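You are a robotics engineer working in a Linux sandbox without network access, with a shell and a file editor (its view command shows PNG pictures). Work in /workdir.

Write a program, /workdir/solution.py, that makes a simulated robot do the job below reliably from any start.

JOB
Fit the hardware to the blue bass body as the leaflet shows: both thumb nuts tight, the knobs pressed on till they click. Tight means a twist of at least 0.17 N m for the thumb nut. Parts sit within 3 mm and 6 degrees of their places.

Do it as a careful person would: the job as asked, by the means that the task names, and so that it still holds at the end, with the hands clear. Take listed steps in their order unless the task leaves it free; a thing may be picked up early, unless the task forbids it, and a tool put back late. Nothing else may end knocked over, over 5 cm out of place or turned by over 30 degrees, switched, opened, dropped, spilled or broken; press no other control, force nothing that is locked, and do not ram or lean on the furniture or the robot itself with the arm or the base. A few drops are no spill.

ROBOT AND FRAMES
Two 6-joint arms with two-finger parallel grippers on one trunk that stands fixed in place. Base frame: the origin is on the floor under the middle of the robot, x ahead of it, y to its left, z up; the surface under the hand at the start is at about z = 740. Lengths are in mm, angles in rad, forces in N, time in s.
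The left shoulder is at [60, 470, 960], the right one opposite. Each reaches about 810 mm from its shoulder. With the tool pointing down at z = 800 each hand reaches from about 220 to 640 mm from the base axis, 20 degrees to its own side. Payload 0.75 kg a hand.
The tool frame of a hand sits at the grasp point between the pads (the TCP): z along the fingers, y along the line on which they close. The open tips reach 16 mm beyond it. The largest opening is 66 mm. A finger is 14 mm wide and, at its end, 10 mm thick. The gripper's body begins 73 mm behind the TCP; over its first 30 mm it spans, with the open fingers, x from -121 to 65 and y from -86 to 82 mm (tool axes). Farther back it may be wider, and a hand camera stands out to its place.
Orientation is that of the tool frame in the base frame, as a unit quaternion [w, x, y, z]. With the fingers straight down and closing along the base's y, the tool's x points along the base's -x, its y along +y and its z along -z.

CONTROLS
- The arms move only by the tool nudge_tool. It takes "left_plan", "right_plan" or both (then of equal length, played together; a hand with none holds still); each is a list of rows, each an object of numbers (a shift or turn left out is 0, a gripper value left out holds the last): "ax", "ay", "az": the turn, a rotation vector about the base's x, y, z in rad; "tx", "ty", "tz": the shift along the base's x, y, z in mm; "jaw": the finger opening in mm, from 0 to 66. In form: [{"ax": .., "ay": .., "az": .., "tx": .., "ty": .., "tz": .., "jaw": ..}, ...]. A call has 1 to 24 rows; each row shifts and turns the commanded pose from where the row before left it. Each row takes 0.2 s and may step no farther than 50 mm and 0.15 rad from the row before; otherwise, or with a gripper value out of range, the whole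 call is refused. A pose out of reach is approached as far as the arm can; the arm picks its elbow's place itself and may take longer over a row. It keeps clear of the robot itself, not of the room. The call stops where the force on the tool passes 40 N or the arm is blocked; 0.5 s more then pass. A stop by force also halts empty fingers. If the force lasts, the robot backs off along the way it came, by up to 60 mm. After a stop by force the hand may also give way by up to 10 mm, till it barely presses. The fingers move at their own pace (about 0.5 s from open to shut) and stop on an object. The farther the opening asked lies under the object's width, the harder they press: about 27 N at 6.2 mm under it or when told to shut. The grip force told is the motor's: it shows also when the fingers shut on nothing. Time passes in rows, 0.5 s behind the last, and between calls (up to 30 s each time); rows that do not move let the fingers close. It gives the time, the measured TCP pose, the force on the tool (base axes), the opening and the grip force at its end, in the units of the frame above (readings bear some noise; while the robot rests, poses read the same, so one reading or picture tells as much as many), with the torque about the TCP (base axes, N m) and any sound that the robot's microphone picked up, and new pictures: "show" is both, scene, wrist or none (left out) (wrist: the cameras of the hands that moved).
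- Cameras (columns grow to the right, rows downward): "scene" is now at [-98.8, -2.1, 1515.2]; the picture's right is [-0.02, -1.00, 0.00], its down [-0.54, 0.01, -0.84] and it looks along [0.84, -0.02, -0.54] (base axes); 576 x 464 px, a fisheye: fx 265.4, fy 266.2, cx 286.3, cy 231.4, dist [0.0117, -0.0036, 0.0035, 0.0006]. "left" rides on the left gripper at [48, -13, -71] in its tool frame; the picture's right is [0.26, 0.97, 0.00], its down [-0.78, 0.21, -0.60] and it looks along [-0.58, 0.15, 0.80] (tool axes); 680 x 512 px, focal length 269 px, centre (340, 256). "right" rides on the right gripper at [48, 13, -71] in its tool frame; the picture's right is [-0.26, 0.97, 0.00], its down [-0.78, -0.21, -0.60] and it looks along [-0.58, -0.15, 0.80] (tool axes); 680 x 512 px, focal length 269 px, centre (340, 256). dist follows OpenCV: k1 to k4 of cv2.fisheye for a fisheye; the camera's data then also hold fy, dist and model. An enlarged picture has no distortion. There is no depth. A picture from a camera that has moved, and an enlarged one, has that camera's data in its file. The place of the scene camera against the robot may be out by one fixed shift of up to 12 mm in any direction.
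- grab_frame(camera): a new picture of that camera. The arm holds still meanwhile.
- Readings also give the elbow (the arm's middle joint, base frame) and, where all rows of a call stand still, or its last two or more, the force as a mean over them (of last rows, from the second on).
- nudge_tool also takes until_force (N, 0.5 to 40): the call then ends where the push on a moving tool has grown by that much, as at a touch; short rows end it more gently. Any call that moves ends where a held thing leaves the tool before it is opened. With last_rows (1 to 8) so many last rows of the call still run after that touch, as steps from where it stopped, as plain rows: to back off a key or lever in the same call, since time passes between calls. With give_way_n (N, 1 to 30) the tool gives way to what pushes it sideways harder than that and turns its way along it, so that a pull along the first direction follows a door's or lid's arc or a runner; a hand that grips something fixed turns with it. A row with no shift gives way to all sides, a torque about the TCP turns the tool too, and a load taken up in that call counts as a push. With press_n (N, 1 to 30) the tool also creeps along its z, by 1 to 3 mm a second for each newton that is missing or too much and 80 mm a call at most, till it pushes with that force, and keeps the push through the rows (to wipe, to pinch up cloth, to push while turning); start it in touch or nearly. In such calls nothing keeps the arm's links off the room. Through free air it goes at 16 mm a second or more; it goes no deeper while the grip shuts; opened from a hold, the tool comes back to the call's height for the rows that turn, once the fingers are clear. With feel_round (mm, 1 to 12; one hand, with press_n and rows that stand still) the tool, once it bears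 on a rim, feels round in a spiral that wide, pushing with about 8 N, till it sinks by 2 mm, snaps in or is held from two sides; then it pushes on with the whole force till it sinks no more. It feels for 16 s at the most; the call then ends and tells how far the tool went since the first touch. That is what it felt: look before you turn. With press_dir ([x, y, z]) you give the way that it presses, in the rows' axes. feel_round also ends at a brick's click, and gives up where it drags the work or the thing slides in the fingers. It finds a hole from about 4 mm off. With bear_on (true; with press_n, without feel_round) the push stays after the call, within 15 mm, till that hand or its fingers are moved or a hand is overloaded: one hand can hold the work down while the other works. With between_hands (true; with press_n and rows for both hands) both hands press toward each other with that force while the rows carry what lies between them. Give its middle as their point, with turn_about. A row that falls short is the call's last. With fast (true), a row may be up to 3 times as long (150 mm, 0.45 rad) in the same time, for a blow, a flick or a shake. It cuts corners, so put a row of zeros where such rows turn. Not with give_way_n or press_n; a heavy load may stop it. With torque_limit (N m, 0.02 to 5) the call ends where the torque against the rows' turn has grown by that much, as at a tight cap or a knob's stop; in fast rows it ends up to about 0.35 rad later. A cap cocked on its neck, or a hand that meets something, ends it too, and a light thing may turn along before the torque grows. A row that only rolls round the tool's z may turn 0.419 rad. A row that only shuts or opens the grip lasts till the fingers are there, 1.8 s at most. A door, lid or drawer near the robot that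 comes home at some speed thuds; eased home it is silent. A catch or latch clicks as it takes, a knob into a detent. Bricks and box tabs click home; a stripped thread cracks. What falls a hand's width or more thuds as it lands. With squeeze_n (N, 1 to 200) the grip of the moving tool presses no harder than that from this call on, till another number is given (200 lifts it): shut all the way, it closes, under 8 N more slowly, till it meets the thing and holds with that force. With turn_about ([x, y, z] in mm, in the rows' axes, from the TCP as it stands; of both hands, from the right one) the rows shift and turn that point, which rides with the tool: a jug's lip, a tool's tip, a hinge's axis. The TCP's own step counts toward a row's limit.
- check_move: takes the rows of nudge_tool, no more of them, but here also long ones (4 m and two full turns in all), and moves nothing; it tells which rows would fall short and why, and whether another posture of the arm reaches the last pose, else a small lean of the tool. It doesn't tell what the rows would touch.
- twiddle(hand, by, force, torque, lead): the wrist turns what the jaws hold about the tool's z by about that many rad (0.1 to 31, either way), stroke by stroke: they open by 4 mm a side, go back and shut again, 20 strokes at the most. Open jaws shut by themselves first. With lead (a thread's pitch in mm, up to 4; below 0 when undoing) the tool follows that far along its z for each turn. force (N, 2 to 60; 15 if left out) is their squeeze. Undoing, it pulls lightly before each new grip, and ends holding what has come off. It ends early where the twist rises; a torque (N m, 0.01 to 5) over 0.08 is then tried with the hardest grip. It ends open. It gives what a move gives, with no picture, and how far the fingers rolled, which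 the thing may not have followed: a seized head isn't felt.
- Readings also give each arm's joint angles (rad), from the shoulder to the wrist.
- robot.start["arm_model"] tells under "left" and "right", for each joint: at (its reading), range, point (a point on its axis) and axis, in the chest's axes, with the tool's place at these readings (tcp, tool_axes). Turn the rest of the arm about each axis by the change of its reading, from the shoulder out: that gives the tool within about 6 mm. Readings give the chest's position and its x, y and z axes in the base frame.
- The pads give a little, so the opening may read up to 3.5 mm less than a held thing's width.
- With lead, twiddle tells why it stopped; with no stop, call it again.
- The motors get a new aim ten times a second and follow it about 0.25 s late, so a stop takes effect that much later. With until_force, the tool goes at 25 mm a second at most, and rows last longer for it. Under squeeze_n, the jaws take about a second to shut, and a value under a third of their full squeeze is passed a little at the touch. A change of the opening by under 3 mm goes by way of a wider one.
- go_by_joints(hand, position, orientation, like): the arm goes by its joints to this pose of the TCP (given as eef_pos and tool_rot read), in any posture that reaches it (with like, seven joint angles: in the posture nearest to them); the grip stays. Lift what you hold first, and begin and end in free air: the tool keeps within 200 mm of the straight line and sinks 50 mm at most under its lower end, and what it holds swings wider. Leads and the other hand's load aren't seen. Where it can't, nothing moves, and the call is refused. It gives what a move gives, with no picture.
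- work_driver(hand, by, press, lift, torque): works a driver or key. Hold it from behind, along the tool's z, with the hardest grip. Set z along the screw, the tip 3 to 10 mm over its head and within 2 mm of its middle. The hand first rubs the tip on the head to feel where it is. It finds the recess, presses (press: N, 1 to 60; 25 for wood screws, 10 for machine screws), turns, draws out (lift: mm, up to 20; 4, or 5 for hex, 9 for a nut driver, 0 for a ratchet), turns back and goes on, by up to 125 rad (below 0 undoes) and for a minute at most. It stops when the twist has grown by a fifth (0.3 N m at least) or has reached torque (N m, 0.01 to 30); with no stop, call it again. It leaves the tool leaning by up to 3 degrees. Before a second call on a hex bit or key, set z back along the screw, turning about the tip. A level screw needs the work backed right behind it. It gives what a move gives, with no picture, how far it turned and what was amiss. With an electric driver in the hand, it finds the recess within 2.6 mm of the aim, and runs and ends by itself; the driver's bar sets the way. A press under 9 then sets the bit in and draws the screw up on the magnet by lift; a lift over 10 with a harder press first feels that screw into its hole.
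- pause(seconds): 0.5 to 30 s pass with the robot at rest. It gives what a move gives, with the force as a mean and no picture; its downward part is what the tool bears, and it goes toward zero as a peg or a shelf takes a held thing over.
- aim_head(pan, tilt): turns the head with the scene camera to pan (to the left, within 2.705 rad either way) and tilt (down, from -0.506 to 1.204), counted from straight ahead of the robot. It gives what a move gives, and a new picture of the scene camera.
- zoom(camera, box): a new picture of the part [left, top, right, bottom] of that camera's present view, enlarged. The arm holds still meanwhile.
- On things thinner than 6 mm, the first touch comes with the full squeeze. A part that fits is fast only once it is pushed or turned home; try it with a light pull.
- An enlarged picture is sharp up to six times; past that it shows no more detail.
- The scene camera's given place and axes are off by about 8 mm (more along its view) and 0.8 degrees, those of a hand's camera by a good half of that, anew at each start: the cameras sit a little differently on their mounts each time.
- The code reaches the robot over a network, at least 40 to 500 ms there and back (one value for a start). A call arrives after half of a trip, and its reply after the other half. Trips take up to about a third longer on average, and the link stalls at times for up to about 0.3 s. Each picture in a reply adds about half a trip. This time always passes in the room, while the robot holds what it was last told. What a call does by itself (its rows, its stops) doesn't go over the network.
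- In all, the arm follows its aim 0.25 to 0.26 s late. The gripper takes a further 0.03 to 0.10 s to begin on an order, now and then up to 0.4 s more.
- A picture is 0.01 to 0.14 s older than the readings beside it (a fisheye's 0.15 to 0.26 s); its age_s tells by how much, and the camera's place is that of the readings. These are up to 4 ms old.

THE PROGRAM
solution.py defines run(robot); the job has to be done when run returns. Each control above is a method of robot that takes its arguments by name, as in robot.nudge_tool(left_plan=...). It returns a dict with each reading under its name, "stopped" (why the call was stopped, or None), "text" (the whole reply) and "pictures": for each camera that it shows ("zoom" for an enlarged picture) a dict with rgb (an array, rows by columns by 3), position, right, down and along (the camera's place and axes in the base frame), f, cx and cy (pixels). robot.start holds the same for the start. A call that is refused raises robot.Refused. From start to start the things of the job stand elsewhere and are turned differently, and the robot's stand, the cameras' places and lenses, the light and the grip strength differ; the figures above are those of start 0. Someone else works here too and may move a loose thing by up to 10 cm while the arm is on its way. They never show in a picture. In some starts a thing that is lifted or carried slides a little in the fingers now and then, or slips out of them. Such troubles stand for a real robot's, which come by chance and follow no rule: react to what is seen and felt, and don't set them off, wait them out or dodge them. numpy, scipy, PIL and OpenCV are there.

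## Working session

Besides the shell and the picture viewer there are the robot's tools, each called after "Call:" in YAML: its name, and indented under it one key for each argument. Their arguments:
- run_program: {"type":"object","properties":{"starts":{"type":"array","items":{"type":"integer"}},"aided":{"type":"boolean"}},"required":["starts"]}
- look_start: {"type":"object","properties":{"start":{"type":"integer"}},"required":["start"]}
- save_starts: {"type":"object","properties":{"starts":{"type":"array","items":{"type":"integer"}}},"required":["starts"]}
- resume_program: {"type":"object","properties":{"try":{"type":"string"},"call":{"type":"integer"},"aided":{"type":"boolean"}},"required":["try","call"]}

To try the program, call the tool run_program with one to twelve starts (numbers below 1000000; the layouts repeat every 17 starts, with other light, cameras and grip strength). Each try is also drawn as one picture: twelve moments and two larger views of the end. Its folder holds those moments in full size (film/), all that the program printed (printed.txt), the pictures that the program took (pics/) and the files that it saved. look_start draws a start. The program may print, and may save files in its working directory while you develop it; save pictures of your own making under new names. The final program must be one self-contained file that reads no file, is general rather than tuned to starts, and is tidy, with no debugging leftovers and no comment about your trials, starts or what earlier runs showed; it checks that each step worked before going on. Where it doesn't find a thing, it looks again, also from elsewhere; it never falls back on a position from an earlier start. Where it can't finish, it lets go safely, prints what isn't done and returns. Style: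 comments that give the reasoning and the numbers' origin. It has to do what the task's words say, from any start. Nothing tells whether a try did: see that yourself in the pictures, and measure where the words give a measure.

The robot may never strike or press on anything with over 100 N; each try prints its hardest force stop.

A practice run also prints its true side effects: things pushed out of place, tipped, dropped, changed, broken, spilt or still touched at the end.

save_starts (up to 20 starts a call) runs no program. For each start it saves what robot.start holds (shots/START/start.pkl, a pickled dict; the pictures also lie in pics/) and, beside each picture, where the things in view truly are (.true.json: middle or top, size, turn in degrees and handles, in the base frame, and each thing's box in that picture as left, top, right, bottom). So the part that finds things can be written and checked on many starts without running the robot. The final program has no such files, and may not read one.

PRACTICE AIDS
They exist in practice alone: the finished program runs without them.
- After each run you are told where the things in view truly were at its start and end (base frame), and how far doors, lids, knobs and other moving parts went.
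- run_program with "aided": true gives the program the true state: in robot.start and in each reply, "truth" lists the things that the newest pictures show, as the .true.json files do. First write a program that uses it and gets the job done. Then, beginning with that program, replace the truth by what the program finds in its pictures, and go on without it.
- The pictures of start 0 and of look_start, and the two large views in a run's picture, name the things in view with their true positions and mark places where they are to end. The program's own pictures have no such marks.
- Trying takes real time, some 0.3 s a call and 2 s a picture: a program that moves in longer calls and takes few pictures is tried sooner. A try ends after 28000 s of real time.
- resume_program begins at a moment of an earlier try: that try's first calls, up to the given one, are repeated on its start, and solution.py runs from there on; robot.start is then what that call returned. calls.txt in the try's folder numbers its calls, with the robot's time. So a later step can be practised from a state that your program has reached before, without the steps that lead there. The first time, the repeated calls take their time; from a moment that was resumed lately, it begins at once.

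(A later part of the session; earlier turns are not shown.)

```bash
cd /workdir && cat src/10_geometry.py src/30_things.py
```

```text
import functools
import itertools

import cv2
import numpy as np
from scipy import ndimage


# ---------------------------------------------------------------------------
# Rigid motions. A pose is a 4x4 matrix, a twist is (shift, rotation vector).
# ---------------------------------------------------------------------------

def rotation(vector):
    return cv2.Rodrigues(np.asarray(vector, float))[0]


def rotation_vector(matrix):
    return cv2.Rodrigues(np.ascontiguousarray(matrix, float))[0].ravel()


def pose(position=(0, 0, 0), axes=np.eye(3)):
    T = np.eye(4)
    T[:3, :3] = axes
    T[:3, 3] = position
    return T


def flat_pose(x=0.0, y=0.0, z=0.0, yaw=0.0):
    return pose((x, y, z), rotation((0, 0, yaw)))


def from_twist(twist):
    return pose(twist[:3], rotation(twist[3:]))


def to_twist(T):
    return np.r_[T[:3, 3], rotation_vector(T[:3, :3])]


def inverse(T):
    return pose(-T[:3, :3].T @ T[:3, 3], T[:3, :3].T)


def apply(T, points):
    return np.asarray(points, float) @ T[:3, :3].T + T[:3, 3]


def raised(T, height):
    return flat_pose(z=height) @ T


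def adjoint(T):
    """Takes a small twist from the frame of T to the frame that T is given in."""
    R = T[:3, :3]
    return np.block([[R, np.cross(T[:3, 3], R.T).T], [np.zeros((3, 3)), R]])


def yaw_of(T):
    return np.arctan2(T[1, 0], T[0, 0])


def tilt_of(T):
    """Angle in degrees between the z axis of T and the vertical."""
    return np.degrees(np.arccos(np.clip(T[2, 2], -1, 1)))


def wrap(angle, period=2 * np.pi):
    return (angle + period / 2) % period - period / 2


def unit(v):
    return v / (np.linalg.norm(v, axis=-1, keepdims=True) + 1e-12)


def spread(mm, degrees):
    """Covariance of a twist from standard deviations of its shift and its turn."""
    return np.diag(np.r_[np.broadcast_to(mm, 3), np.radians(np.broadcast_to(degrees, 3))] ** 2.0)


def quaternion_axes(quaternion):
    w, *v = unit(np.asarray(quaternion, float))
    return rotation(unit(np.array(v)) * 2 * np.arctan2(np.linalg.norm(v), w))


def tool_axes(yaw, tilt=0.0):
    """Fingers down, the hand's camera behind them as seen along `yaw`; a positive tilt
    swings the fingertips ahead about the closing line, which stays level."""
    return rotation((0, 0, yaw)) @ rotation((0, -tilt, 0)) @ np.diag([-1.0, 1, -1])


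def corners(xs, ys, zs):
    return np.array([(x, y, z) for x in xs for y in ys for z in zs], float)


# ---------------------------------------------------------------------------
# What the hand, the body and the parts look like (mm, measured in enlarged pictures)
# ---------------------------------------------------------------------------

TIP = 16.0  # the fingertips reach this far beyond the TCP


def finger_edges(width):
    """The three straight edges that outline each fingertip in the hand's own camera."""
    lines = [((-0.6, 0.0, TIP), (7.4, 0.04, TIP), (0, 1, -1)),
             ((8.34, 2.7, TIP - 1), (11.44, 9.16, TIP - 16), (0, -1, 0)),
             ((-1.98, 0.08, TIP - 1), (-17.78, 4.53, TIP - 45), (0, 1, 0))]
    rows = np.vstack([segment(a, b, inward, DARKER, step) for (a, b, inward), step in zip(lines, (0.7, 1.0, 2.5))])
    rows[:, 1] += width / 2
    return Shape(marks=[rows, rows * np.r_[np.tile((1, -1, 1), 3), 1, 1, 1]])


def finger_pieces(width):
    """Convex pieces that cover the fingers as the hand's camera sees them."""
    tip = [(-1.6, -0.2, TIP), (8.4, -0.2, TIP), (8.2, 2, TIP), (-1.6, 2, TIP)]
    blade = tip + [(13.5, 2.4, -10), (13.5, 13, -10), (-11, 13, -10), (-29, 7.4, -60), (-29, 34, -60), (13, 7.4, -60)]
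    knuckle = [(13, 3, -10), (13.5, 13, -10), (23, 6, -45), (23, 31, -44), (23, 8, -58), (22, 40, -53),
               (-29, 8, -58), (-29, 34, -58)]
    return [(np.array(piece, float) + (0, width / 2, 0)) * (1, side, 1) for piece in (blade, knuckle) for side in (1, -1)]


def lattice(xs, ys, zs, step=11.0):
    """Points that cover the faces of a box."""
    points = corners(*[np.linspace(a, b, int(np.ceil((b - a) / step)) + 1) for a, b in (xs, ys, zs)])
    return points[((points == points.min(0)) | (points == points.max(0))).any(1)]


# The hand in the tool's frame: the fingers' rail, the two cameras, the arm of the big one, the wrist.
HAND = np.vstack([lattice((-33, 33), (-86, 86), (-102, -73)), lattice((38, 66), (-27, 27), (-92, -62)),
                  lattice((-121, -58), (-28, 28), (-145, -90)), lattice((-70, -20), (-14, 14), (-130, -98)),
                  lattice((-32, 28), (-30, 30), (-200, -98), 20)])
PAD = np.array([3.5, 0, TIP])  # the middle of the fingertips, which are 10 mm wide there


def finger_points(width):
    """Points over both fingers, which widen from the tip to the knuckle."""
    tip, knuckle = corners((-1.5, 3.5, 8.5), (0, 5, 10), [TIP]), corners((-29, -4, 22), (7, 20, 34), [-60])
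    finger = np.vstack([tip + (knuckle - tip) * share for share in (0, 0.07, 0.15, 0.25, 0.4, 0.6, 0.8, 1)])
    return np.vstack([(finger + (0, width / 2, 0)) * (1, side, 1) for side in (1, -1)])


# The body's frame: the origin is on its face, amid the pocket of the rear pickup; x points
# across the strings to the controls, y toward the neck. Pockets: x, y, size in x, size in y.
POCKETS = {"rear": (0, 0, 90.5, 39.6), "front": (0, 90, 90.5, 39.6),
           "controls": (100, 8, 25.55, 95.4), "battery": (100, -69.6, 27.85, 50.85)}
BODY_HEIGHT = 42.0


def pocket_edges(names):
    return Shape(marks=[rectangle(x, y, 0, a, b, WARMER, 2.5) for x, y, a, b in map(POCKETS.get, names)])


BODY_OUTLINE = np.array([
    (0, -140), (50, -140), (100, -131), (135, -105), (155, -70), (162, -30), (158, 5), (140, 50), (118, 92),
    (111, 122), (118, 165), (127, 208), (122, 240), (108, 252), (94, 240), (82, 206), (65, 194), (48, 202),
    (36, 214), (30, 230), (-32, 237), (-55, 234), (-73, 244), (-83, 268), (-86, 305), (-94, 327), (-106, 332),
    (-120, 320), (-131, 280), (-131, 222), (-114, 165), (-107, 130), (-114, 92), (-140, 42), (-156, 5),
    (-160, -25), (-152, -65), (-128, -103), (-90, -127), (-50, -137)]) @ np.eye(2, 3)
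NECK_POCKET = (0, 192, 64, 80)
PEGS = [(-55, -76), (55, -76), (-82, 27), (-82, 63)]  # studs and pins, up to 12.4 high



class Kind:
    """A sort of part. Its frame has the origin in its underside and x along its length.

    box: from x, to x, from y, to y, height. turns: how many turns about z leave it as it
    looks (0 for a round part). colour: brass, dark or light. The fingers close along the
    axis `across` round the point `hold`, whose z is the height of their tips. It meets
    the rim or the pins of its seat `entry` above it, and the hand takes it `depth` further."""

    def __init__(self, name, shape, box, turns, colour, across, hold, entry, depth):
        self.name, self.shape, self.turns, self.colour = name, shape, turns, colour
        self.low, self.high = np.array([box[0], box[2], 0.0]), np.array([box[1], box[3], box[4]], float)
        self.middle, self.size = (self.low + self.high) / 2, self.high - self.low
        self.points = lattice(*zip(self.low, self.high))
        self.across, self.hold, self.width = across, np.array(hold, float), self.size[across]
        self.entry, self.depth = entry, depth


BRIDGE = Kind("bridge", Shape(
    [block((-68, 68), (-31.6, 24.4), (0, 4), 0.5), block((-39, 39), (-31.6, -27.6), (3, 15), 0.7)],
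    [circle(x, 0, 4, 3.8, count=28) for x in (-55, 55)]
    + [segment((-38, y, 7), (38, y, 7), (0, 1, 0), step=4) for y in (-14.5, -11.7, 11.7, 14.5)]),
    (-68, 68, -31.6, 24.4, 15), 1, "light", 1, (0, -3.6, 1.2), 10.7, 10.7)
NUT = Kind("thumb nut", Shape([turned([(11.8, 4.4), (11.8, 14), (11.05, 15)])],
                              [circle(0, 0, 15, 3.3, DARKER, 20), circle(0, 0, 15, 11.05, count=48)], 2.5),
           (-12, 12, -12, 12, 15), 0, "brass", 1, (0, 0, 5.5), 6.7, 2.0)
SADDLE = Kind("saddle", Shape([block((-11, 11), (-7.5, 7.5), (0, 15), 1)],
                              [segment((-9, y, 15), (9, y, 15), (0, -y, 0), DARKER, 1) for y in (-1, 1)], 1.0),
              (-11, 11, -7.5, 7.5, 15), 2, "brass", 0, (0, 0, 6.5), 3.0, 3.0)
PICKUP = Kind("pickup", Shape([block((-44.5, 44.5), (-19, 19), (0, 25), 3)],
                              [circle(x, y, 25, 3.67, LIGHTER, 12) for x in (-28.5, -9.5, 9.5, 28.5) for y in (-8, 8)], 2.0),
              (-44.5, 44.5, -19, 19, 25), 2, "dark", 1, (0, 0, 14.0), 12.3, 12.3)
REST = Kind("thumb rest", Shape([block((-30, 30), (-8, 8), (0, 15), 0.4)], [circle(x, 0, 15, 3, DARKER) for x in (-18, 18)]),
            (-30, 30, -8, 8, 15), 2, "light", 1, (0, 0, 4.0), 12.4, 12.4)
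BATTERY = Kind("battery", Shape(  # its marks are the white end and the strokes of the lettering "9V"
    [block((-24, 21), (-13, 13), (0, 17), 1.2)],
    [segment((a, -y, 17), (b, y, 17), (inward, 0, 0), LIGHTER, 1)
     for a, b, y, inward in ((7.45, 7.45, 11, 1), (-3.95, -6.0, 7, 1), (0, 1.85, 7, -1), (-10.3, -10.3, 4, -1))]),
    (-24, 24, -13, 13, 17), 1, "light", 1, (-1.5, 0, 10.0), 19.2, 7.5)
PLATE = Kind("control plate", Shape(
    [np.vstack([turned([(19.8, 13.5), (19.8, 16)], x) for x in (-35, 95)])]
    + [turned([(3, 18.5), (3, 30.2), (2.2, 31)], x, count=16) for x in (-35, 0, 35)]),
    (-55, 115, -19.8, 19.8, 31), 1, "light", 1, (17, 0, 9.5), 13.5, 7.5)
KNOB = Kind("knob", Shape([turned([(9.85, 0), (9.85, 15), (8.45, 17.3), (5.5, 18.5), (0, 19)])], step=0.8),
            (-9.85, 9.85, -9.85, 9.85, 19), 0, "dark", 1, (0, 0, 4.5), 12.0, 12.0)


class Seat:
    """Where a part belongs, in the frame of the part it sits on (`base`) or of the body.
    `part` is the pose, in the body's frame, at which the part was found once it was fitted."""

    def __init__(self, kind, x, y, z, degrees=0.0, base=None):
        self.kind, self.base, self.part = kind, base, None
        self.place, self.turn = flat_pose(x, y, z, np.radians(degrees)), np.eye(4)

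    def pose(self):
        return (np.eye(4) if self.base is None else self.base.part) @ self.place @ self.turn

    def release(self):
        """Where the hand lets go of the part."""
        return raised(self.pose(), self.kind.entry - self.kind.depth)


def leaflet():
    """The seats in the order of the leaflet's steps 2 to 9."""
    bridge, plate = Seat(BRIDGE, 0, -76, 0), Seat(PLATE, 100, 8, -13.5, -90)
    return [bridge, Seat(NUT, -55, -76, 4), Seat(NUT, 55, -76, 4),
            *[Seat(SADDLE, x, 0, 4, 90, bridge) for x in (-28.5, -9.5, 9.5, 28.5)],
            Seat(PICKUP, 0, 0, -12.3), Seat(PICKUP, 0, 90, -12.3), Seat(REST, -82, 45, 0, 90),
            Seat(BATTERY, 100, -69.6, -19.2, -90), plate, *[Seat(KNOB, x, 0, 19, 0, plate) for x in (-35, 0, 35)]]
```

```bash
cd /workdir && cat src/40_arm.py src/50_calibration.py src/60_rig.py
```

```text
# ---------------------------------------------------------------------------
# One arm: kinematics, calibration and motion
# ---------------------------------------------------------------------------

JOINTS = [0, 1, 3, 4, 5, 6]  # the readings list seven joints, of which the third is fixed


class Arm:
    """Joint angles are always those of the readings. The arm truly stands at these plus
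    `offsets`, and its camera sits at `mount` in the tool's frame; both are calibrated."""

    SCATTER = np.array([0.6, 2.0, 1.2, 0.6, 0.6, 0.6]) / 1000

    def __init__(self, side, start):
        self.side = side
        model = start["arm_model"][side]
        chest = np.array(start["chest position"], float)
        self.rest = np.array(model["at"])[JOINTS]
        self.limits = np.array(model["range"])[JOINTS]
        self.pivots = np.array(model["point"])[JOINTS] + chest
        self.axes = unit(np.array(model["axis"])[JOINTS])
        u, _, vt = np.linalg.svd(np.array(model["tool_axes"]).T)
        self.rest_tool = pose(np.array(model["tcp"]) + chest, u @ vt)
        self.shoulder = self.pivots[1]
        self.length = np.linalg.norm(self.pivots[[2, 4]] - self.pivots[[1, 2]], axis=1).sum()
        self.wrist_in_tool = apply(inverse(self.rest_tool), self.pivots[4])
        self.offsets = np.zeros(6)
        self.read(start)
        self.given_mount = inverse(self.chain(self.q)[0]) @ picture_pose(start["pictures"][side])
        self.mount = self.given_mount
        self.rebase()

    def chain(self, q):
        """The tool's pose by the model, and each joint's axis and a point on it."""
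        R, t = np.eye(3), np.zeros(3)
        axes, pivots = np.empty((6, 3)), np.empty((6, 3))
        for j in range(6):
            axes[j], pivots[j] = R @ self.axes[j], R @ self.pivots[j] + t
            R = R @ rotation(self.axes[j] * (q[j] - self.rest[j]))
            t = pivots[j] - R @ self.pivots[j]
        return pose(t, R) @ self.rest_tool, axes, pivots

    def jacobian(self, q):
        T, axes, pivots = self.chain(q)
        return T, np.vstack([np.cross(axes, T[:3, 3] - pivots).T, axes.T])

    def tool(self, q=None):
        """Where the tool truly is."""
        return self.chain((self.q if q is None else q) + self.offsets)[0]

    def converge(self, T, q):
        """Joint angles of the plain model for the pose T, or None (Newton's method)."""
        for _ in range(40):
            now, J = self.jacobian(q)
            error = np.r_[T[:3, 3] - now[:3, 3], rotation_vector(T[:3, :3] @ now[:3, :3].T)]
            if abs(error[:3]).max() < 0.005 and abs(error[3:]).max() < 3e-5:
                return q
            step = np.linalg.lstsq(J, error, rcond=None)[0]
            q = q + step * min(1, 0.5 / abs(step).max())
            q[2] = max(q[2], 0.3)  # the elbow stays up
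        return None

    def wrist(self, T):
        """From the shoulder to the wrist, with the tool at T."""
        return apply(T, self.wrist_in_tool) - self.shoulder

    def may_reach(self, T):
        return np.linalg.norm(self.wrist(T)) < 0.99 * self.length

    def joints_for(self, T, near=None, easy=True):
        """Joint angles that truly bring the tool to T, or None if it is out of (easy) reach."""
        wrist = self.wrist(T)
        if np.linalg.norm(wrist) > (0.985 if easy else 0.997) * self.length:
            return None
        if near is None:
            rest = self.pivots[4] - self.shoulder
            swing = wrap(np.arctan2(wrist[1], wrist[0]) - np.arctan2(rest[1], rest[0]))
            near = np.array([self.rest[0] + swing * self.axes[0, 2], 0.4, 1.4, 0, 1.2, self.rest[5]])
            now, axes, _ = self.chain(near)
            across = T[:3, 1] - axes[5] * (T[:3, 1] @ axes[5])
            near[5] += np.arctan2(np.cross(now[:3, 1], across) @ axes[5], now[:3, 1] @ across)
        q = self.converge(T, near + self.offsets)
        if q is None:
            return None
        q = wrap(q - self.offsets)
        # Clear of the joints' ends, and of the straight wrist, where two joints line up. The
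        # shoulder's end is what limits the reach at the bench, so less is given away there.
        margin = np.array([0.25, 0.06, 0.25, 0.25, 0.17, 0.25]) * (1 if easy else 0.25)
        inside = (q > self.limits[:, 0] + margin).all() and (q < self.limits[:, 1] - margin).all()
        return q if inside and q[4] > 0.15 + margin[4] and abs(q[3]) < 1.6 - margin[3] else None

    def read(self, reply):
        """Takes in a reply. The joint readings are rounded to 0.001 rad (0.5 mm at the
        tool), so they are sharpened with the tool's position, which comes to 0.1 mm."""
        q = np.array(reply[self.side + "_joint angles"])[JOINTS]
        T, J = self.jacobian(q)
        axes = quaternion_axes(reply[self.side + "_tool_rot"])
        error = np.r_[reply[self.side + "_eef_pos"] - T[:3, 3], rotation_vector(axes @ T[:3, :3].T)]
        weight = np.repeat([1 / 0.05, 1 / 0.0007], 3)
        rows = np.vstack([J * weight[:, None], np.eye(6) / 0.0004])
        self.q = q + np.linalg.lstsq(rows, np.r_[error * weight, np.zeros(6)], rcond=None)[0]
        self.width = reply[self.side + "_gripper_width"]
        self.grip = reply[self.side + "_grasp_force"]

    def joints_at(self, picture):
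        """The joint angles at which a picture was taken, from its camera's stated pose."""
        q = self.converge(picture_pose(picture) @ inverse(self.given_mount), self.q)
        return self.q if q is None else q

    def friction(self, q):
        """How far each joint trails its command (rad); measured in free air. The shoulder's
        share grows with the load on it, so with the tool's distance."""
        reach = np.linalg.norm(self.chain(q)[2][4, :2] - self.shoulder[:2])
        return np.array([2.5, 3 + 0.0245 * reach, 5.5, 2.8, 2.5, 2.5]) / 1000

    def sag(self, q):
        """The twist by which the command must lead the tool to make up for the weight of the
        arm and the hand; fitted to moves in free air."""
        T, _, pivots = self.chain(q)
        reach, height = (pivots[4] - self.shoulder) * (1, 1, 0), pivots[4, 2] - self.shoulder[2]
        shift = (0.0096 - 5e-5 * height) * reach + (0, 0, 0.046 * np.linalg.norm(reach))
        lever = T[:3, :3] @ (0.0084, 0, 0.009) + 5.3e-5 * reach
        return np.r_[shift, np.cross(lever, (0, 0, 1))]

    def rebase(self):
        """At the start and after a stop, the robot's command is the one that holds the arm still."""
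        self.bias = np.zeros(6)
        self.command = self.chain(self.q + self.lag(self.q))[0]

    def lag(self, q):
        """How far the command must lie ahead of each joint for it to feel no pull."""
        return np.linalg.solve(self.jacobian(q)[1], self.sag(q) + self.bias)

    def learn_lag(self, before):
        """Updates `bias`, the part of the lag that the sag leaves unexplained. A joint that
        has just moved rests at the rim of its friction; one that hasn't, anywhere within."""
        lag = self.lag(self.q)
        commanded = self.converge(self.command, self.q + lag)
        if commanded is not None:
            lead, friction, moved = commanded - self.q, self.friction(self.q), self.q - before
            inside = np.clip(lag, lead - friction, lead + friction)
            lag = np.where(abs(moved) > 0.002, lead - np.sign(moved) * friction, inside)
            self.bias = self.jacobian(self.q)[1] @ lag - self.sag(self.q)

    def command_for(self, q, before):
        """The commanded pose that makes the joints go from `before` to q."""
        way = np.clip((q - before) / 0.001, -1, 1)
        return self.chain(q + self.lag(q) + way * self.friction(q))[0]

    def correction(self, T, point, tolerance):
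        """Joint angles that bring a point of the tool nearer to where it is at T. A joint
        that is set going stops a little at random, so only those are used that gain more
        than they scatter: for the last fraction of a millimetre, those of the wrist."""
        now, axes, pivots = self.chain(self.q + self.offsets)
        J = np.vstack([np.cross(axes, apply(now, point) - pivots).T, axes.T]) / tolerance[:, None]
        error = self.error(T, point) / tolerance
        best = (np.inf, None)
        for choice in range(64):
            used = choice >> np.arange(6) & 1
            step = np.linalg.solve((J * used).T @ (J * used) + 0.01 * np.eye(6), (J * used).T @ error)
            cost = np.sum((error - J @ step) ** 2) + np.sum((J * used * self.SCATTER) ** 2)
            best = min(best, (cost, choice, step))
        return self.q + best[2]

    def error(self, T, point):
        """What a point of the tool, and its turn, still lack of the pose T (base axes)."""
        now = self.tool()
        return np.r_[apply(T, point) - apply(now, point), rotation_vector(T[:3, :3] @ now[:3, :3].T)]

    def rows_to(self, commands, stretch=1):
        """The rows of nudge_tool that lead through these commanded poses."""
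        rows = []
        for T in commands:
            change = np.r_[T[:3, 3] - self.command[:3, 3], rotation_vector(T[:3, :3] @ self.command[:3, :3].T)]
            count = int(max(np.linalg.norm(change[:3]) / 48, np.linalg.norm(change[3:]) / 0.145) / stretch) + 1
            rows += [dict(zip(("tx", "ty", "tz", "ax", "ay", "az"), map(float, change / count))) for _ in range(count)]
            self.command = T
        return rows


# ---------------------------------------------------------------------------
# Self-calibration
# ---------------------------------------------------------------------------

class Calibration:
    """Estimates, from all fits of the body's pockets and of the fingertips so far, the
    body's pose and for each arm its joint offsets and the seat of its camera."""

    # The tool is read 2 to 6 degrees off, and a camera sits about 4 mm and 0.4 degrees off.
    ARM_SPREAD = np.r_[np.radians([1.5, 1.0, 1.0, 2.5, 2.5, 2.5]), [4.5] * 3, np.radians([0.5] * 3)]
    BODY_SPREAD = np.r_[15, 15, 4, 1e-4, 1e-4, np.radians(3)]  # it lies flat on the bench
    # What the model leaves unexplained in one picture of the body, or of the fingers.
    BODY_SLACK = spread(0.2, 0.08)
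    FINGER_SLACK = spread(0.12, 0.15)

    def __init__(self, arms, body):
        self.arms = list(arms)
        self.body = self.first_body = body
        self.sigma = np.r_[self.BODY_SPREAD, self.ARM_SPREAD, self.ARM_SPREAD]
        self.state = np.zeros(len(self.sigma))
        self.cov = np.diag(self.sigma ** 2)
        self.sightings = []

    def expect(self, arm, q):
        """The body's pose in the camera's frame at the joint angles q (the tool's pose if q
        is None), and how that twists with the state."""
        H = np.zeros((6, len(self.state)))
        k = 6 + 12 * self.arms.index(arm)
        if q is None:
            seen = inverse(arm.mount)
        else:
            tool, axes, pivots = arm.chain(q + arm.offsets)
            seen = inverse(tool @ arm.mount) @ self.body
            H[:, :6] = np.eye(6)
            H[:, k:k + 6] = -adjoint(inverse(self.body)) @ np.vstack([np.cross(pivots, axes).T, axes.T])
        H[:, k + 6:k + 12] = -adjoint(inverse(seen))
        return seen, H

    def uncertainty(self, arm, q):
        H = self.expect(arm, q)[1]
        return H @ self.cov @ H.T + 9 * (self.FINGER_SLACK if q is None else self.BODY_SLACK)

    def add(self, arm, q, camera, fit):
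        soften = np.linalg.inv(np.eye(6) + fit.information @ (self.FINGER_SLACK if q is None else self.BODY_SLACK))
        self.sightings.append((arm, q, inverse(camera) @ fit.T, soften @ fit.information, soften @ fit.pull))
        for _ in range(3):
            self.improve()

    def improve(self):
        """One Gauss-Newton step; sightings that disagree with the rest count less."""
        normal, pull = np.diag(self.sigma ** -2), -self.state / self.sigma ** 2
        for n, (arm, q, seen, information, own_pull) in enumerate(self.sightings):
            expected, H = self.expect(arm, q)
            error = to_twist(inverse(seen) @ expected)
            weight = 1.0 if n == len(self.sightings) - 1 else 1 / (1 + error @ information @ error / 30)
            normal += weight * H.T @ information @ H
            pull += weight * H.T @ (own_pull - information @ error)
        self.cov = np.linalg.inv(normal)
        self.state += self.cov @ pull
        self.body = self.first_body @ from_twist(self.state[:6])
        for arm, values in zip(self.arms, self.state[6:].reshape(2, 12)):
            arm.offsets = values[:6].copy()
            arm.mount = arm.given_mount @ from_twist(values[6:])



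# ---------------------------------------------------------------------------
# The robot: moving, gripping and looking
# ---------------------------------------------------------------------------

OPEN = 66.0
FULL = 200  # the value of squeeze_n that lifts the limit
TCP = np.zeros(3)


def tolerance(across, along, degrees):
    return np.r_[across, across, along, np.radians([degrees] * 3)]


class Trouble(Exception):
    """A step went wrong in a way that a new attempt may mend."""


class Rig:
    def __init__(self, robot):
        self.robot = robot
        self.lenses = robot.start["pictures"]
        self.left, self.right = self.arms = [Arm(side, robot.start) for side in ("left", "right")]
        self.clicks = 0

    def call(self, control, **arguments):
        try:
            reply = getattr(self.robot, control)(**arguments)
        except self.robot.Refused as refusal:
            raise Trouble(f"a call was refused: {refusal}") from refusal
        if "left_eef_pos" in reply:
            for arm in self.arms:
                arm.read(reply)
        self.clicks += "click" in reply["text"]
        return reply

    def play(self, arm, rows, **options):
        """Runs rows, 24 at a time. A stop makes the measured pose the commanded one; unless
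        the options ask for it, it means a collision or a lost part."""
        for k in range(0, len(rows), 24):
            reply = self.call("nudge_tool", **{arm.side + "_plan": rows[k:k + 24]}, **options)
            if reply["stopped"]:
                arm.rebase()
                if options.keys() & {"feel_round", "torque_limit"}:
                    break
                raise Trouble(reply["stopped"])
        return reply

    def follow(self, arm, path, jaw=None, free=True, pace=0.11, **options):
        """Moves through a list of joint angles, `pace` rad a row. Only a move in free air
        tells the arm's lag."""
        commands, before = [], arm.q
        for q in path:
            count = int(abs(q - before).max() / pace) + 1
            commands += [arm.command_for(before + (q - before) * (k + 1) / count, before) for k in range(count)]
            last, before = before, q
        rows = arm.rows_to(commands, 3 if options.get("fast") else 1)
        if jaw is not None:
            rows[0]["jaw"] = float(jaw)
        reply = self.play(arm, rows, **options)
        if free:
            arm.learn_lag(last)
        return reply

    def line(self, arm, T, step=8.0, **options):
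        """Moves the tool straight to T, `step` mm a row."""
        start, path = arm.tool(), [arm.q]
        change = to_twist(inverse(start) @ T)
        count = int(np.linalg.norm(change[:3]) / step) + 1
        for k in range(count):
            path.append(arm.joints_for(start @ from_twist(change * (k + 1) / count), path[-1], easy=False))
            if path[-1] is None:
                raise Trouble("a straight move is out of reach")
        return self.follow(arm, path[1:], **options)

    def settle(self, arm, T, within, point=TCP):
        """Corrects until a point of the tool, and its turn, lie within the tolerance."""
        for _ in range(8):
            if (abs(arm.error(T, point)) < within).all():
                return True
            self.follow(arm, [arm.correction(T, point, within)])
        return (abs(arm.error(T, point)) < 2 * within).all()

    def set_jaw(self, arm, width, **options):
        return self.play(arm, [{"jaw": float(width)}, {}], **options)

    def look(self, arm, points=None, margin=8, mask=True):
        """A view from the hand's camera, enlarged round the points if there are any."""
        if points is None:
            picture = self.call("grab_frame", camera=arm.side)["pictures"][arm.side]
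        else:
            whole = View(self.lenses[arm.side], arm.tool() @ arm.mount)
            pixels, depth = whole.project(points)
            full = np.array(whole.open.shape[::-1], float)
            low, high = np.clip(pixels.min(0), 0, full), np.clip(pixels.max(0), 0, full)
            # At over 5 pixels a mm, knurls and chamfers would spoil the match with the plain shapes.
            scale = whole.f / depth.mean()
            size = full * np.clip(((high - low + 2 * margin * scale) / full).max(), np.clip(scale / 5.2, 1 / 6, 0.95), 0.95)
            corner = np.clip((low + high - size) / 2, 0, full - size)
            box = [int(v) for v in np.r_[corner, corner + size]]
            picture = self.call("zoom", camera=arm.side, box=box)["pictures"]["zoom"]
        q = arm.joints_at(picture)
        view = View(picture, arm.tool(q) @ arm.mount)
        view.arm, view.q = arm, q
        if mask:
            self.hide_fingers(arm, view)
        return view

    @staticmethod
    def hide_fingers(arm, view):
        for piece in finger_pieces(arm.width):
            view.hide(apply(view.camera @ inverse(arm.mount), piece), 2 + 0.003 * view.f)
```

```bash
cd /workdir && cat src/55_bench.py src/70_plan.py
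```

```text
# ---------------------------------------------------------------------------
# The bench: where the body lies, what else stands on it, and how high
# ---------------------------------------------------------------------------

BENCH = 740.0  # its height as the task gives it; the calibration refines it


class Grid:
    """Square cells over all that the arms can reach."""

    def __init__(self, cell):
        self.cell, self.corner = cell, np.array([100.0, -900.0])
        xs, ys = np.arange(self.corner[0], 900, cell), np.arange(self.corner[1], 650, cell)
        self.xy = np.stack(np.meshgrid(xs, ys, indexing="ij"), -1)
        self.shape = self.xy.shape[:2]

    def index(self, points):
        cells = np.rint((np.asarray(points)[..., :2] - self.corner) / self.cell).astype(int)
        return tuple(np.moveaxis(np.clip(cells, 0, np.array(self.shape) - 1), -1, 0))

    def polygon(self, points, convex=True):
        """The cells under a polygon, or under the convex hull of some points."""
        cells = np.rint((points[:, 1::-1] - self.corner[::-1]) / self.cell * 16).astype(np.int32)
        return cv2.fillPoly(np.zeros(self.shape, np.uint8), [cv2.convexHull(cells) if convex else cells], 1, shift=4) > 0

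    def distance(self, cells):
        """Each cell's distance in mm from the nearest of the given ones."""
        return cv2.distanceTransform((~cells).astype(np.uint8), cv2.DIST_L2, 5) * self.cell

    def seen(self, view, image, z):
        """What an image of the view holds for each cell at the level z; zero out of sight."""
        lens = np.array([[view.f, 0, view.centre[0] - 0.5], [0, view.f, view.centre[1] - 0.5], [0, 0, 1]])
        plane = np.array([[0, self.cell, self.corner[0]], [self.cell, 0, self.corner[1]], [0, 0, z], [0, 0, 1]])
        H = lens @ inverse(view.camera)[:3] @ plane
        values = cv2.warpPerspective(image, H, self.shape[::-1], flags=cv2.INTER_NEAREST | cv2.WARP_INVERSE_MAP)
        values[np.add.outer(H[2, 1] * np.arange(self.shape[0]), H[2, 0] * np.arange(self.shape[1])) + H[2, 2] < 1] = 0
        return values


def tint(colours):
    """Logarithms of red and of blue against green, which light and shade leave alone."""
    logs = np.log(colours + 3)
    return logs[..., 0] - logs[..., 1], logs[..., 2] - logs[..., 1]


def find_body(views, level):
    """Slides and turns the body's outline over the blue in each view, laid out from above.
    Gives the best pose and the share of the pattern that agrees there."""
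    grid, half, middle = Grid(5.0), 58, np.array([0.0, 95.0])
    pattern = np.zeros((2 * half + 1,) * 2, np.float32)

    def fill(polygon, value):
        cv2.fillPoly(pattern, [np.rint((polygon - middle)[:, ::-1] / grid.cell + half).astype(np.int32)], value)

    fill(BODY_OUTLINE[:, :2], 1)
    pattern[(ndimage.distance_transform_edt(pattern == 0) < 5) & (pattern == 0)] = -1
    for x, y, a, b in [*POCKETS.values(), NECK_POCKET]:
        fill(np.array([(-a, -b), (a, -b), (a, b), (-a, b)]) / 2 + (x, y), -1)
    maps = []
    for view in views:
        red, blue = tint(view.smooth)
        maps.append(grid.seen(view, np.where(blue - red > 0.5, 1, -1).astype(np.float32) * view.open, level))
    evidence = np.clip(np.sum(maps, 0) / 1.5, -1, 1)
    best = (-1.0, None)
    for degrees in range(0, 360, 3):
        turn = cv2.getRotationMatrix2D((half, half), degrees, 1)
        kernel = cv2.warpAffine(pattern, turn, pattern.shape) / abs(pattern).sum()
        score = cv2.filter2D(evidence, -1, kernel, borderType=cv2.BORDER_CONSTANT)
        cell = np.unravel_index(score.argmax(), score.shape)
        if score[cell] > best[0]:
            best = (score[cell], flat_pose(*grid.xy[cell], level, np.radians(degrees)) @ flat_pose(*-middle))
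    return best[1], best[0]


class Spot:
    """Something that lies about: its middle, the direction and size of its footprint, its colour."""

    def __init__(self, xy, z, colour):
        (x, y), (a, b), degrees = cv2.minAreaRect(xy.astype(np.float32))
        self.xy, self.middle, self.colour = xy, np.array([x, y, z]), colour
        self.yaw = np.radians(degrees + 90 * (b > a))
        self.size = np.array([max(a, b), min(a, b)])

    def unlike(self, kind):
        """How badly it matches a kind of part; below 1 is a fair match. What is hidden behind
        a thing counts to its footprint, so too large a one weighs less than too small a one."""
        excess = self.size - kind.size[:2]
        return np.sum(np.where(excess > 0, excess / 30, -excess / (6 + 0.15 * kind.size[:2]))) + (self.colour != kind.colour)


class Bench:
    """Wherever a view shows the bench's own colour, nothing stands in the line of sight. So
    several views carve out the free space, and what is left are the things, of whatever sort."""

    LEVELS = [0, 8, 16, 22, 28, 34, 45, 60, 80, 110, 140, 170, 200, 250]
    UNKNOWN = 400.0
    WALL_GAP = 15.0  # the bench stands about 20 mm off the walls

    def __init__(self, views, body):
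        self.grid = grid = Grid(2.0)
        self.level = body[2, 3] - BODY_HEIGHT
        from_body = grid.distance(grid.polygon(apply(body, BODY_OUTLINE), False))
        colours = [self.relative_colours(view, views, (from_body > 20) & (from_body < 120)) for view in views]
        masks = [self.bare(view, colour) for view, colour in zip(views, colours)]
        free = [sum(grid.seen(view, mask, self.level + z) for view, mask in zip(views, masks)) > 0 for z in self.LEVELS]
        self.top = grid.polygon(grid.xy[self.largest(free[0])])
        self.inland = grid.distance(~self.top)
        standing = ~free[1] & (self.inland > 7) & (from_body > 6)
        tallest = self.tallest(standing)
        self.loose = np.select([seen | (tallest <= z) for seen, z in zip(free, self.LEVELS)], self.LEVELS, self.UNKNOWN)
        front = np.cumsum(self.top, 0) == 0  # between the bench and the robot, which keeps clear of itself
        self.loose[(grid.distance(self.top) > self.WALL_GAP) & ~(front & self.top.any(0))] = self.UNKNOWN
        labels, count = ndimage.label(ndimage.binary_opening(standing, np.ones((4, 4))))
        tops = [grid.seen(view, np.dstack([colour, view.open]), self.level + 15) for view, colour in zip(views, colours)]
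        self.spots = [Spot(grid.xy[labels == k], self.level, self.colour_at(tops, labels == k))
                      for k in range(1, count + 1) if (labels == k).sum() * grid.cell ** 2 < 12000]

    def tallest(self, standing):
        """Bounds the heights where no view shows the bench behind a thing. Nothing stands
        over 3.5 times as high as it is wide, and what is over 130 mm wide and long is a
        leaflet: a tent card, which leans back by 28 degrees and so rises less than 2.2 in 1."""
        inside = self.grid.distance(~standing)
        labels, count = ndimage.label(standing)
        half_widths = np.r_[0, ndimage.maximum(inside, labels, np.arange(1, count + 1))]
        cards = half_widths[labels] > 65
        behind_foot = ndimage.maximum_filter1d(np.cumsum(cards, 0) * self.grid.cell, 41, axis=1)
        return np.where(cards, 2.2 * behind_foot, 7 * ndimage.maximum_filter(inside, 25) * standing)

    @staticmethod
    def largest(cells):
        labels = ndimage.label(cells)[0]
        return labels == 1 + np.bincount(labels.ravel())[1:].argmax()

    def relative_colours(self, view, views, round_body):
        """Red tint, blue tint and brightness against the bench as this camera renders it."""
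        bench = np.vstack([self.grid.seen(other, other.smooth, self.level)[round_body & (self.grid.seen(other, other.open, self.level) > 0)]
                           for other in views if other.arm is view.arm])
        soft = cv2.GaussianBlur(view.smooth, (0, 0), 0.8)
        tints = [own - np.median(usual) for own, usual in zip(tint(soft), tint(bench))]
        return np.dstack(tints + [view.smooth.mean(2) / np.median(bench.mean(1))]).astype(np.float32)

    @staticmethod
    def bare(view, colour):
        """The pixels that show the bench. Grey things are 0.15 less green than it is; gloss
        takes up to 0.07 off it, and shadows up to two thirds of its brightness."""
        red, blue, brightness = np.moveaxis(colour, -1, 0)
        like = (abs((red + blue) / 2 + 0.02) < 0.1) & (abs(red - blue) < 0.15) & (brightness > 0.33) & (brightness < 1.8)
        # A flat line of sight would turn a small error of the camera's pose into a large one.
        pixels = np.dstack(np.meshgrid(*map(np.arange, like.shape[::-1])))
        steep = np.linalg.norm(view.on_level(pixels, BENCH) - view.camera[:3, 3], axis=2) < 2 * (view.camera[2, 3] - BENCH)
        labels = ndimage.label(ndimage.binary_opening(like & steep & (view.open > 0), np.ones((5, 5))))[0]
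        return ndimage.binary_erosion((labels > 0) & (np.bincount(labels.ravel())[labels] > 400), np.ones((3, 3))).astype(np.uint8)

    @staticmethod
    def colour_at(tops, cells):
        core = ndimage.binary_erosion(cells, iterations=2)
        samples = np.vstack([top[core if core.any() else cells] for top in tops])
        red, blue, brightness = samples[samples[:, 3] >= samples[:, 3].max(), :3].T
        if np.percentile(red - blue, 75) > 0.5:  # quartiles, as glare bleaches a thing in some of the views
            return "brass"
        return "dark" if np.percentile(brightness, 25) < 1.0 and np.median(red + blue) > 0 else "light"

    def take(self, spot):
        """Forgets a spot, once the part on it is known by its shape."""
        self.spots.remove(spot)
        self.loose[self.grid.distance(self.grid.polygon(spot.xy)) < 9] = 0


class Obstacles:
    """Distances from all that stands on the bench: the unknown things, the body with its
    pegs, and the known parts as (kind, pose)."""

    def __init__(self, bench, body, parts):
        grid = self.grid = bench.grid
        heights = bench.loose + bench.level
        pieces = [apply(body, turned([(3, 0), (3, 12.4)], x, y, 8)) for x, y in PEGS]
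        for piece in pieces + [apply(T, piece) for kind, T in parts for piece in kind.shape.pieces]:
            np.maximum(heights, bench.level + 2 * np.ceil((piece[:, 2].max() - bench.level) / 2 - 0.2), heights, where=grid.polygon(piece))
        np.maximum(heights, bench.level + BODY_HEIGHT, heights, where=grid.polygon(apply(body, BODY_OUTLINE), False))
        self.levels = np.unique(heights)
        self.distances = np.stack([grid.distance(heights >= z) for z in self.levels], -1)

    def around(self, points):
        """The least distance of the points from anything."""
        over = np.maximum(points[:, 2:] - self.levels, 0)
        return np.hypot(self.distances[self.grid.index(points)], over).min()

    def beside(self, points):
        """The least distance sideways, from the things that stand higher than a point."""
        return np.where(self.levels > points[:, 2:] + 0.5, self.distances[self.grid.index(points)], 99).min()


# ---------------------------------------------------------------------------
# Planning grips and routes
# ---------------------------------------------------------------------------

HOVER = 55.0  # from this high over a grip the camera sees the part clear of the fingers
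RANDOM = np.random.default_rng(0)
GAZE = unit(np.array([-0.26, 0, 1]))  # the middle of what the open fingers leave in sight (tool axes)


def alike(kind, T):
    """The poses in which a part looks as it does at T."""
    count = kind.turns or 12
    return [T @ flat_pose(yaw=2 * np.pi * k / count) for k in range(count)]


class Grip:
    """The fingers come to `start`, open by `opening`, and hold the part at T, shut to `width`.
    Both are poses of the tool in the part's frame; they differ if the fingers come askew and
    turn the part square to them. The lowest corner of their tips is level with `point`."""

    def __init__(self, point, heading, tilt, skew, width, pad=PAD[0]):
        # The hold is 4 mm up the pads; leaning lowers a corner of their 10 mm wide tips.
        self.point = point + (0, 0, 4 * np.cos(tilt) + 5 * abs(np.sin(tilt)))
        self.T, self.start = (pose(self.point - axes @ (pad, 0, TIP - 4), axes)
                              for axes in (tool_axes(heading, tilt), tool_axes(heading + skew, tilt)))
        self.width, self.tilt, self.skew = width, tilt, skew
        self.span = (width + 14 * abs(np.sin(skew))) / np.cos(skew)
        self.opening = min(OPEN, self.span + 12)
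        self.cost = 5 * abs(tilt) + 6 * abs(skew)


@functools.cache
def grips(kind, final):
    """The ways to hold a part. A final grip is the one that fits it, so it is nearly upright and
    leaves room for the seat's rim; for a nut, which the wrist turns, it is on the wrist's axis."""
    rounds = np.radians(np.arange(0, 360, 15))
    if final and kind is NUT:
        return [Grip(kind.hold, heading, 0, 0, kind.width, pad=0.3) for heading in rounds]
    tilts = np.radians([0, 10, -10, 20, -20] + [24, -24, 27, -27, 30, -30, 33, -35, 36, 40] * (not final))
    hold = kind.hold if final or kind is PLATE else np.minimum(kind.hold, (99, 99, 5.5))
    found = []
    for across in (0, 1) if kind.turns and not final else [kind.across]:
        width, length = kind.size[across], kind.size[1 - across]
        headings = np.pi / 2 * (1 - across) + np.array([0, np.pi]) if kind.turns else rounds
        # Beyond the diagonal, the fingers would turn the part the wrong way.
        skews = [s for s in np.radians([0, 15, -15, 30, -30, 45, -45]) if abs(s) < np.arctan2(length, width) - 0.15]
        shifts = [k * min(0.3 * length, 20) * np.eye(3)[1 - across] for k in (0, 1, -1)]
        if final or not kind.turns:
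            skews, shifts = [0], shifts[:1]
        if not final and kind not in (BRIDGE, PLATE):
            shifts += [shift + (0, 0, 2.5) for shift in shifts]
        for heading, tilt, skew, shift in itertools.product(headings, tilts, skews, shifts):
            grip = Grip(hold + shift, heading, tilt, skew, width)
            grip.cost += 2.5 * np.count_nonzero(shift)
            if grip.span < OPEN - 8:
                found.append(grip)
    return sorted(found, key=lambda grip: grip.cost)


class Planner:
    """`whim` is added at random to the grips' costs, so that a new attempt goes another way."""

    def __init__(self, bench, body, obstacles, whim):
        self.bench, self.body, self.obstacles, self.whim = bench, body, obstacles, whim

    def strain(self, arm, T, jaw):
        """The cost of working at T: infinite if it can't be done, else growing with a lack of
        room and with an elbow that is nearly straight or a wrist near its end."""
        if not arm.may_reach(T):
            return np.inf
        hand = self.obstacles.around(apply(T, HAND))
        fingers = self.obstacles.beside(apply(T, finger_points(jaw)))
        q = arm.joints_for(T) if hand > 3 and fingers > 1 else None
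        if q is None or arm.joints_for(raised(T, HOVER), q) is None:
            return np.inf
        return max(0, 22 - hand) / 3 + max(0, 8 - fingers) / 1.5 + 5 * max(0, 0.9 - q[2]) + 2 * max(0, abs(q[5]) - 2.2)

    def picks(self, arm, P, rated):
        """The best of some grips on a part at P. Both lists hold cost and grip, the best first."""
        found = []
        for cost, grip in rated:
            if len(found) >= 16 and cost > found[0][0] + 3:
                break
            cost += self.strain(arm, P @ grip.start, grip.opening) + self.whim * RANDOM.random()
            if cost < np.inf:
                found = sorted(found + [(cost, grip)], key=lambda pick: pick[0])
        return found[:16]

    def placing(self, arm, kind, grip, goal):
        """The cost of bringing a part to the goal in this grip, and the turn that suits best."""
        return min(((self.strain(arm, T @ grip.T, grip.width + 2), T) for T in alike(kind, goal)), key=lambda pair: pair[0])

    def fitting_grips(self, arm, kind, goal):
        """The final grips that can bring a part to its goal, with their costs, the best first."""
        known, rated = {}, []
        for grip in grips(kind, True):
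            key = grip if kind.turns else grip.tilt
            if key not in known:
                known[key] = self.placing(arm, kind, grip, goal)[0]
            rated.append((grip.cost + known[key], grip))
        return sorted((pair for pair in rated if pair[0] < np.inf), key=lambda pair: pair[0])

    def free_places(self, kind, arms):
        """Poses for a part on the bare bench or on the body's flat face, those first that have
        most room and that the arms reach with most ease."""
        grid = self.bench.grid
        face = grid.distance(~grid.polygon(apply(self.body, BODY_OUTLINE), False)) > 14
        for x, y, a, b in [*POCKETS.values(), NECK_POCKET]:
            face &= ~grid.polygon(apply(self.body, corners((x - a / 2 - 6, x + a / 2 + 6), (y - b / 2 - 6, y + b / 2 + 6), [0])))
        ease = np.max([abs(np.linalg.norm(grid.xy - arm.shoulder[:2], axis=2) - 400) for arm in arms], 0)
        spots = []
        for flat, z in ((self.bench.inland > 20, self.bench.level), (face, self.body[2, 3])):
            room = np.minimum(grid.distance(~flat) + 20, self.obstacles.distances[..., np.searchsorted(self.obstacles.levels, z + 1)])
            score = np.where(flat & (room > 20) & (ease < 250), ease - 2 * np.minimum(room, 60), np.inf)[::10, ::10]
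            spots += [(value, xy, z, flat) for value, xy in zip(score.ravel(), grid.xy[::10, ::10].reshape(-1, 2)) if value < np.inf]
        for _, xy, z, flat in sorted(spots, key=lambda spot: spot[0] + 10 * self.whim * RANDOM.random()):
            for degrees in range(0, 360 // kind.turns, 20) if kind.turns else [0]:
                T = flat_pose(*xy, z, np.radians(degrees)) @ flat_pose(*-kind.middle[:2])
                under = apply(T, kind.points[kind.points[:, 2] == 0])
                if flat[grid.index(under)].all() and self.obstacles.beside(under) > 14:
                    yield T

    def relay(self, arm, kind, picks, fitter, fitting):
        """The cost, grip and place of the best way to set a part down where the fitting arm
        can take it in one of the fitting grips."""
        best, count = (np.inf, None, None), 0
        for place in itertools.islice(self.free_places(kind, (arm, fitter)), 600):
            onward = self.picks(fitter, place, fitting[:24])
            for cost, grip in picks if onward else ():
                if cost + onward[0][0] < best[0]:
                    placing, end = self.placing(arm, kind, grip, place)
                    best = min(best, (cost + placing + onward[0][0], grip, end), key=lambda option: option[0])
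            count += best[0] < np.inf
            if count > (40 if kind.turns else 3):
                break
        return best

    def viewpoint(self, arm, target, distance):
        """A pose of the tool from which its camera looks at the target, as steeply as it can,
        and from farther off if there is no room."""
        bearing = np.arctan2(*(target - arm.shoulder)[1::-1])
        points = np.vstack([HAND, finger_points(OPEN)])
        for stretch, tilt, turn in corners((1, 1.3, 1.7), (0, 20, -20, 35, 50), (0, 45, -45, 90, -90, 135, -135)):
            axes = tool_axes(bearing + np.radians(turn), np.radians(tilt))
            T = pose(target - axes @ (GAZE * distance * stretch + arm.mount[:3, 3]), axes)
            if self.obstacles.around(apply(T, points)) > 25 and arm.joints_for(T) is not None:
                return T
        return None

    def route(self, arm, goal, points):
        """Joint angles that lead to the goal with 20 mm of room round the given points of the
        tool's frame: by as low a way as there is, drawn in toward the robot if need be."""
        start, end = arm.tool(), arm.joints_for(goal, easy=False)
        if end is None:
            raise Trouble("a pose is out of reach")
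        needed = min(20, *(self.obstacles.around(apply(T, points)) - 3 for T in (start, goal)))
        home = np.array([340.0, 0.6 * arm.shoulder[1]])
        for inward in (0, 0.35, 0.8):
            for lift in (-np.inf, 0, 25, 50, 80, 120, 170):
                level, ends = max(start[2, 3], goal[2, 3]) + lift, []
                for T, q in ((start, arm.q), (goal, end)):
                    up = raised(T, max(0, level - T[2, 3]))
                    ways = [up, flat_pose(*inward * (home - T[:2, 3])) @ up][:1 + (inward > 0)]
                    ends.append([arm.joints_for(way, q, easy=False) for way in ways if not np.allclose(way, T, atol=2)])
                path = ends[0] + ends[1][::-1] + [end]
                if all(q is not None for q in path) and self.clear(arm, path, points, needed):
                    return path
        raise Trouble("no clear route")

    def clear(self, arm, path, points, needed):
        for a, b in zip([arm.q] + path, path):
            for q in np.linspace(a, b, int((abs(b - a) / (1, 1, 1, 2, 2, 4)).max() / 0.025) + 2)[1:]:
                if self.obstacles.around(apply(arm.tool(q), points)) < needed:
                    return False
        return True
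```

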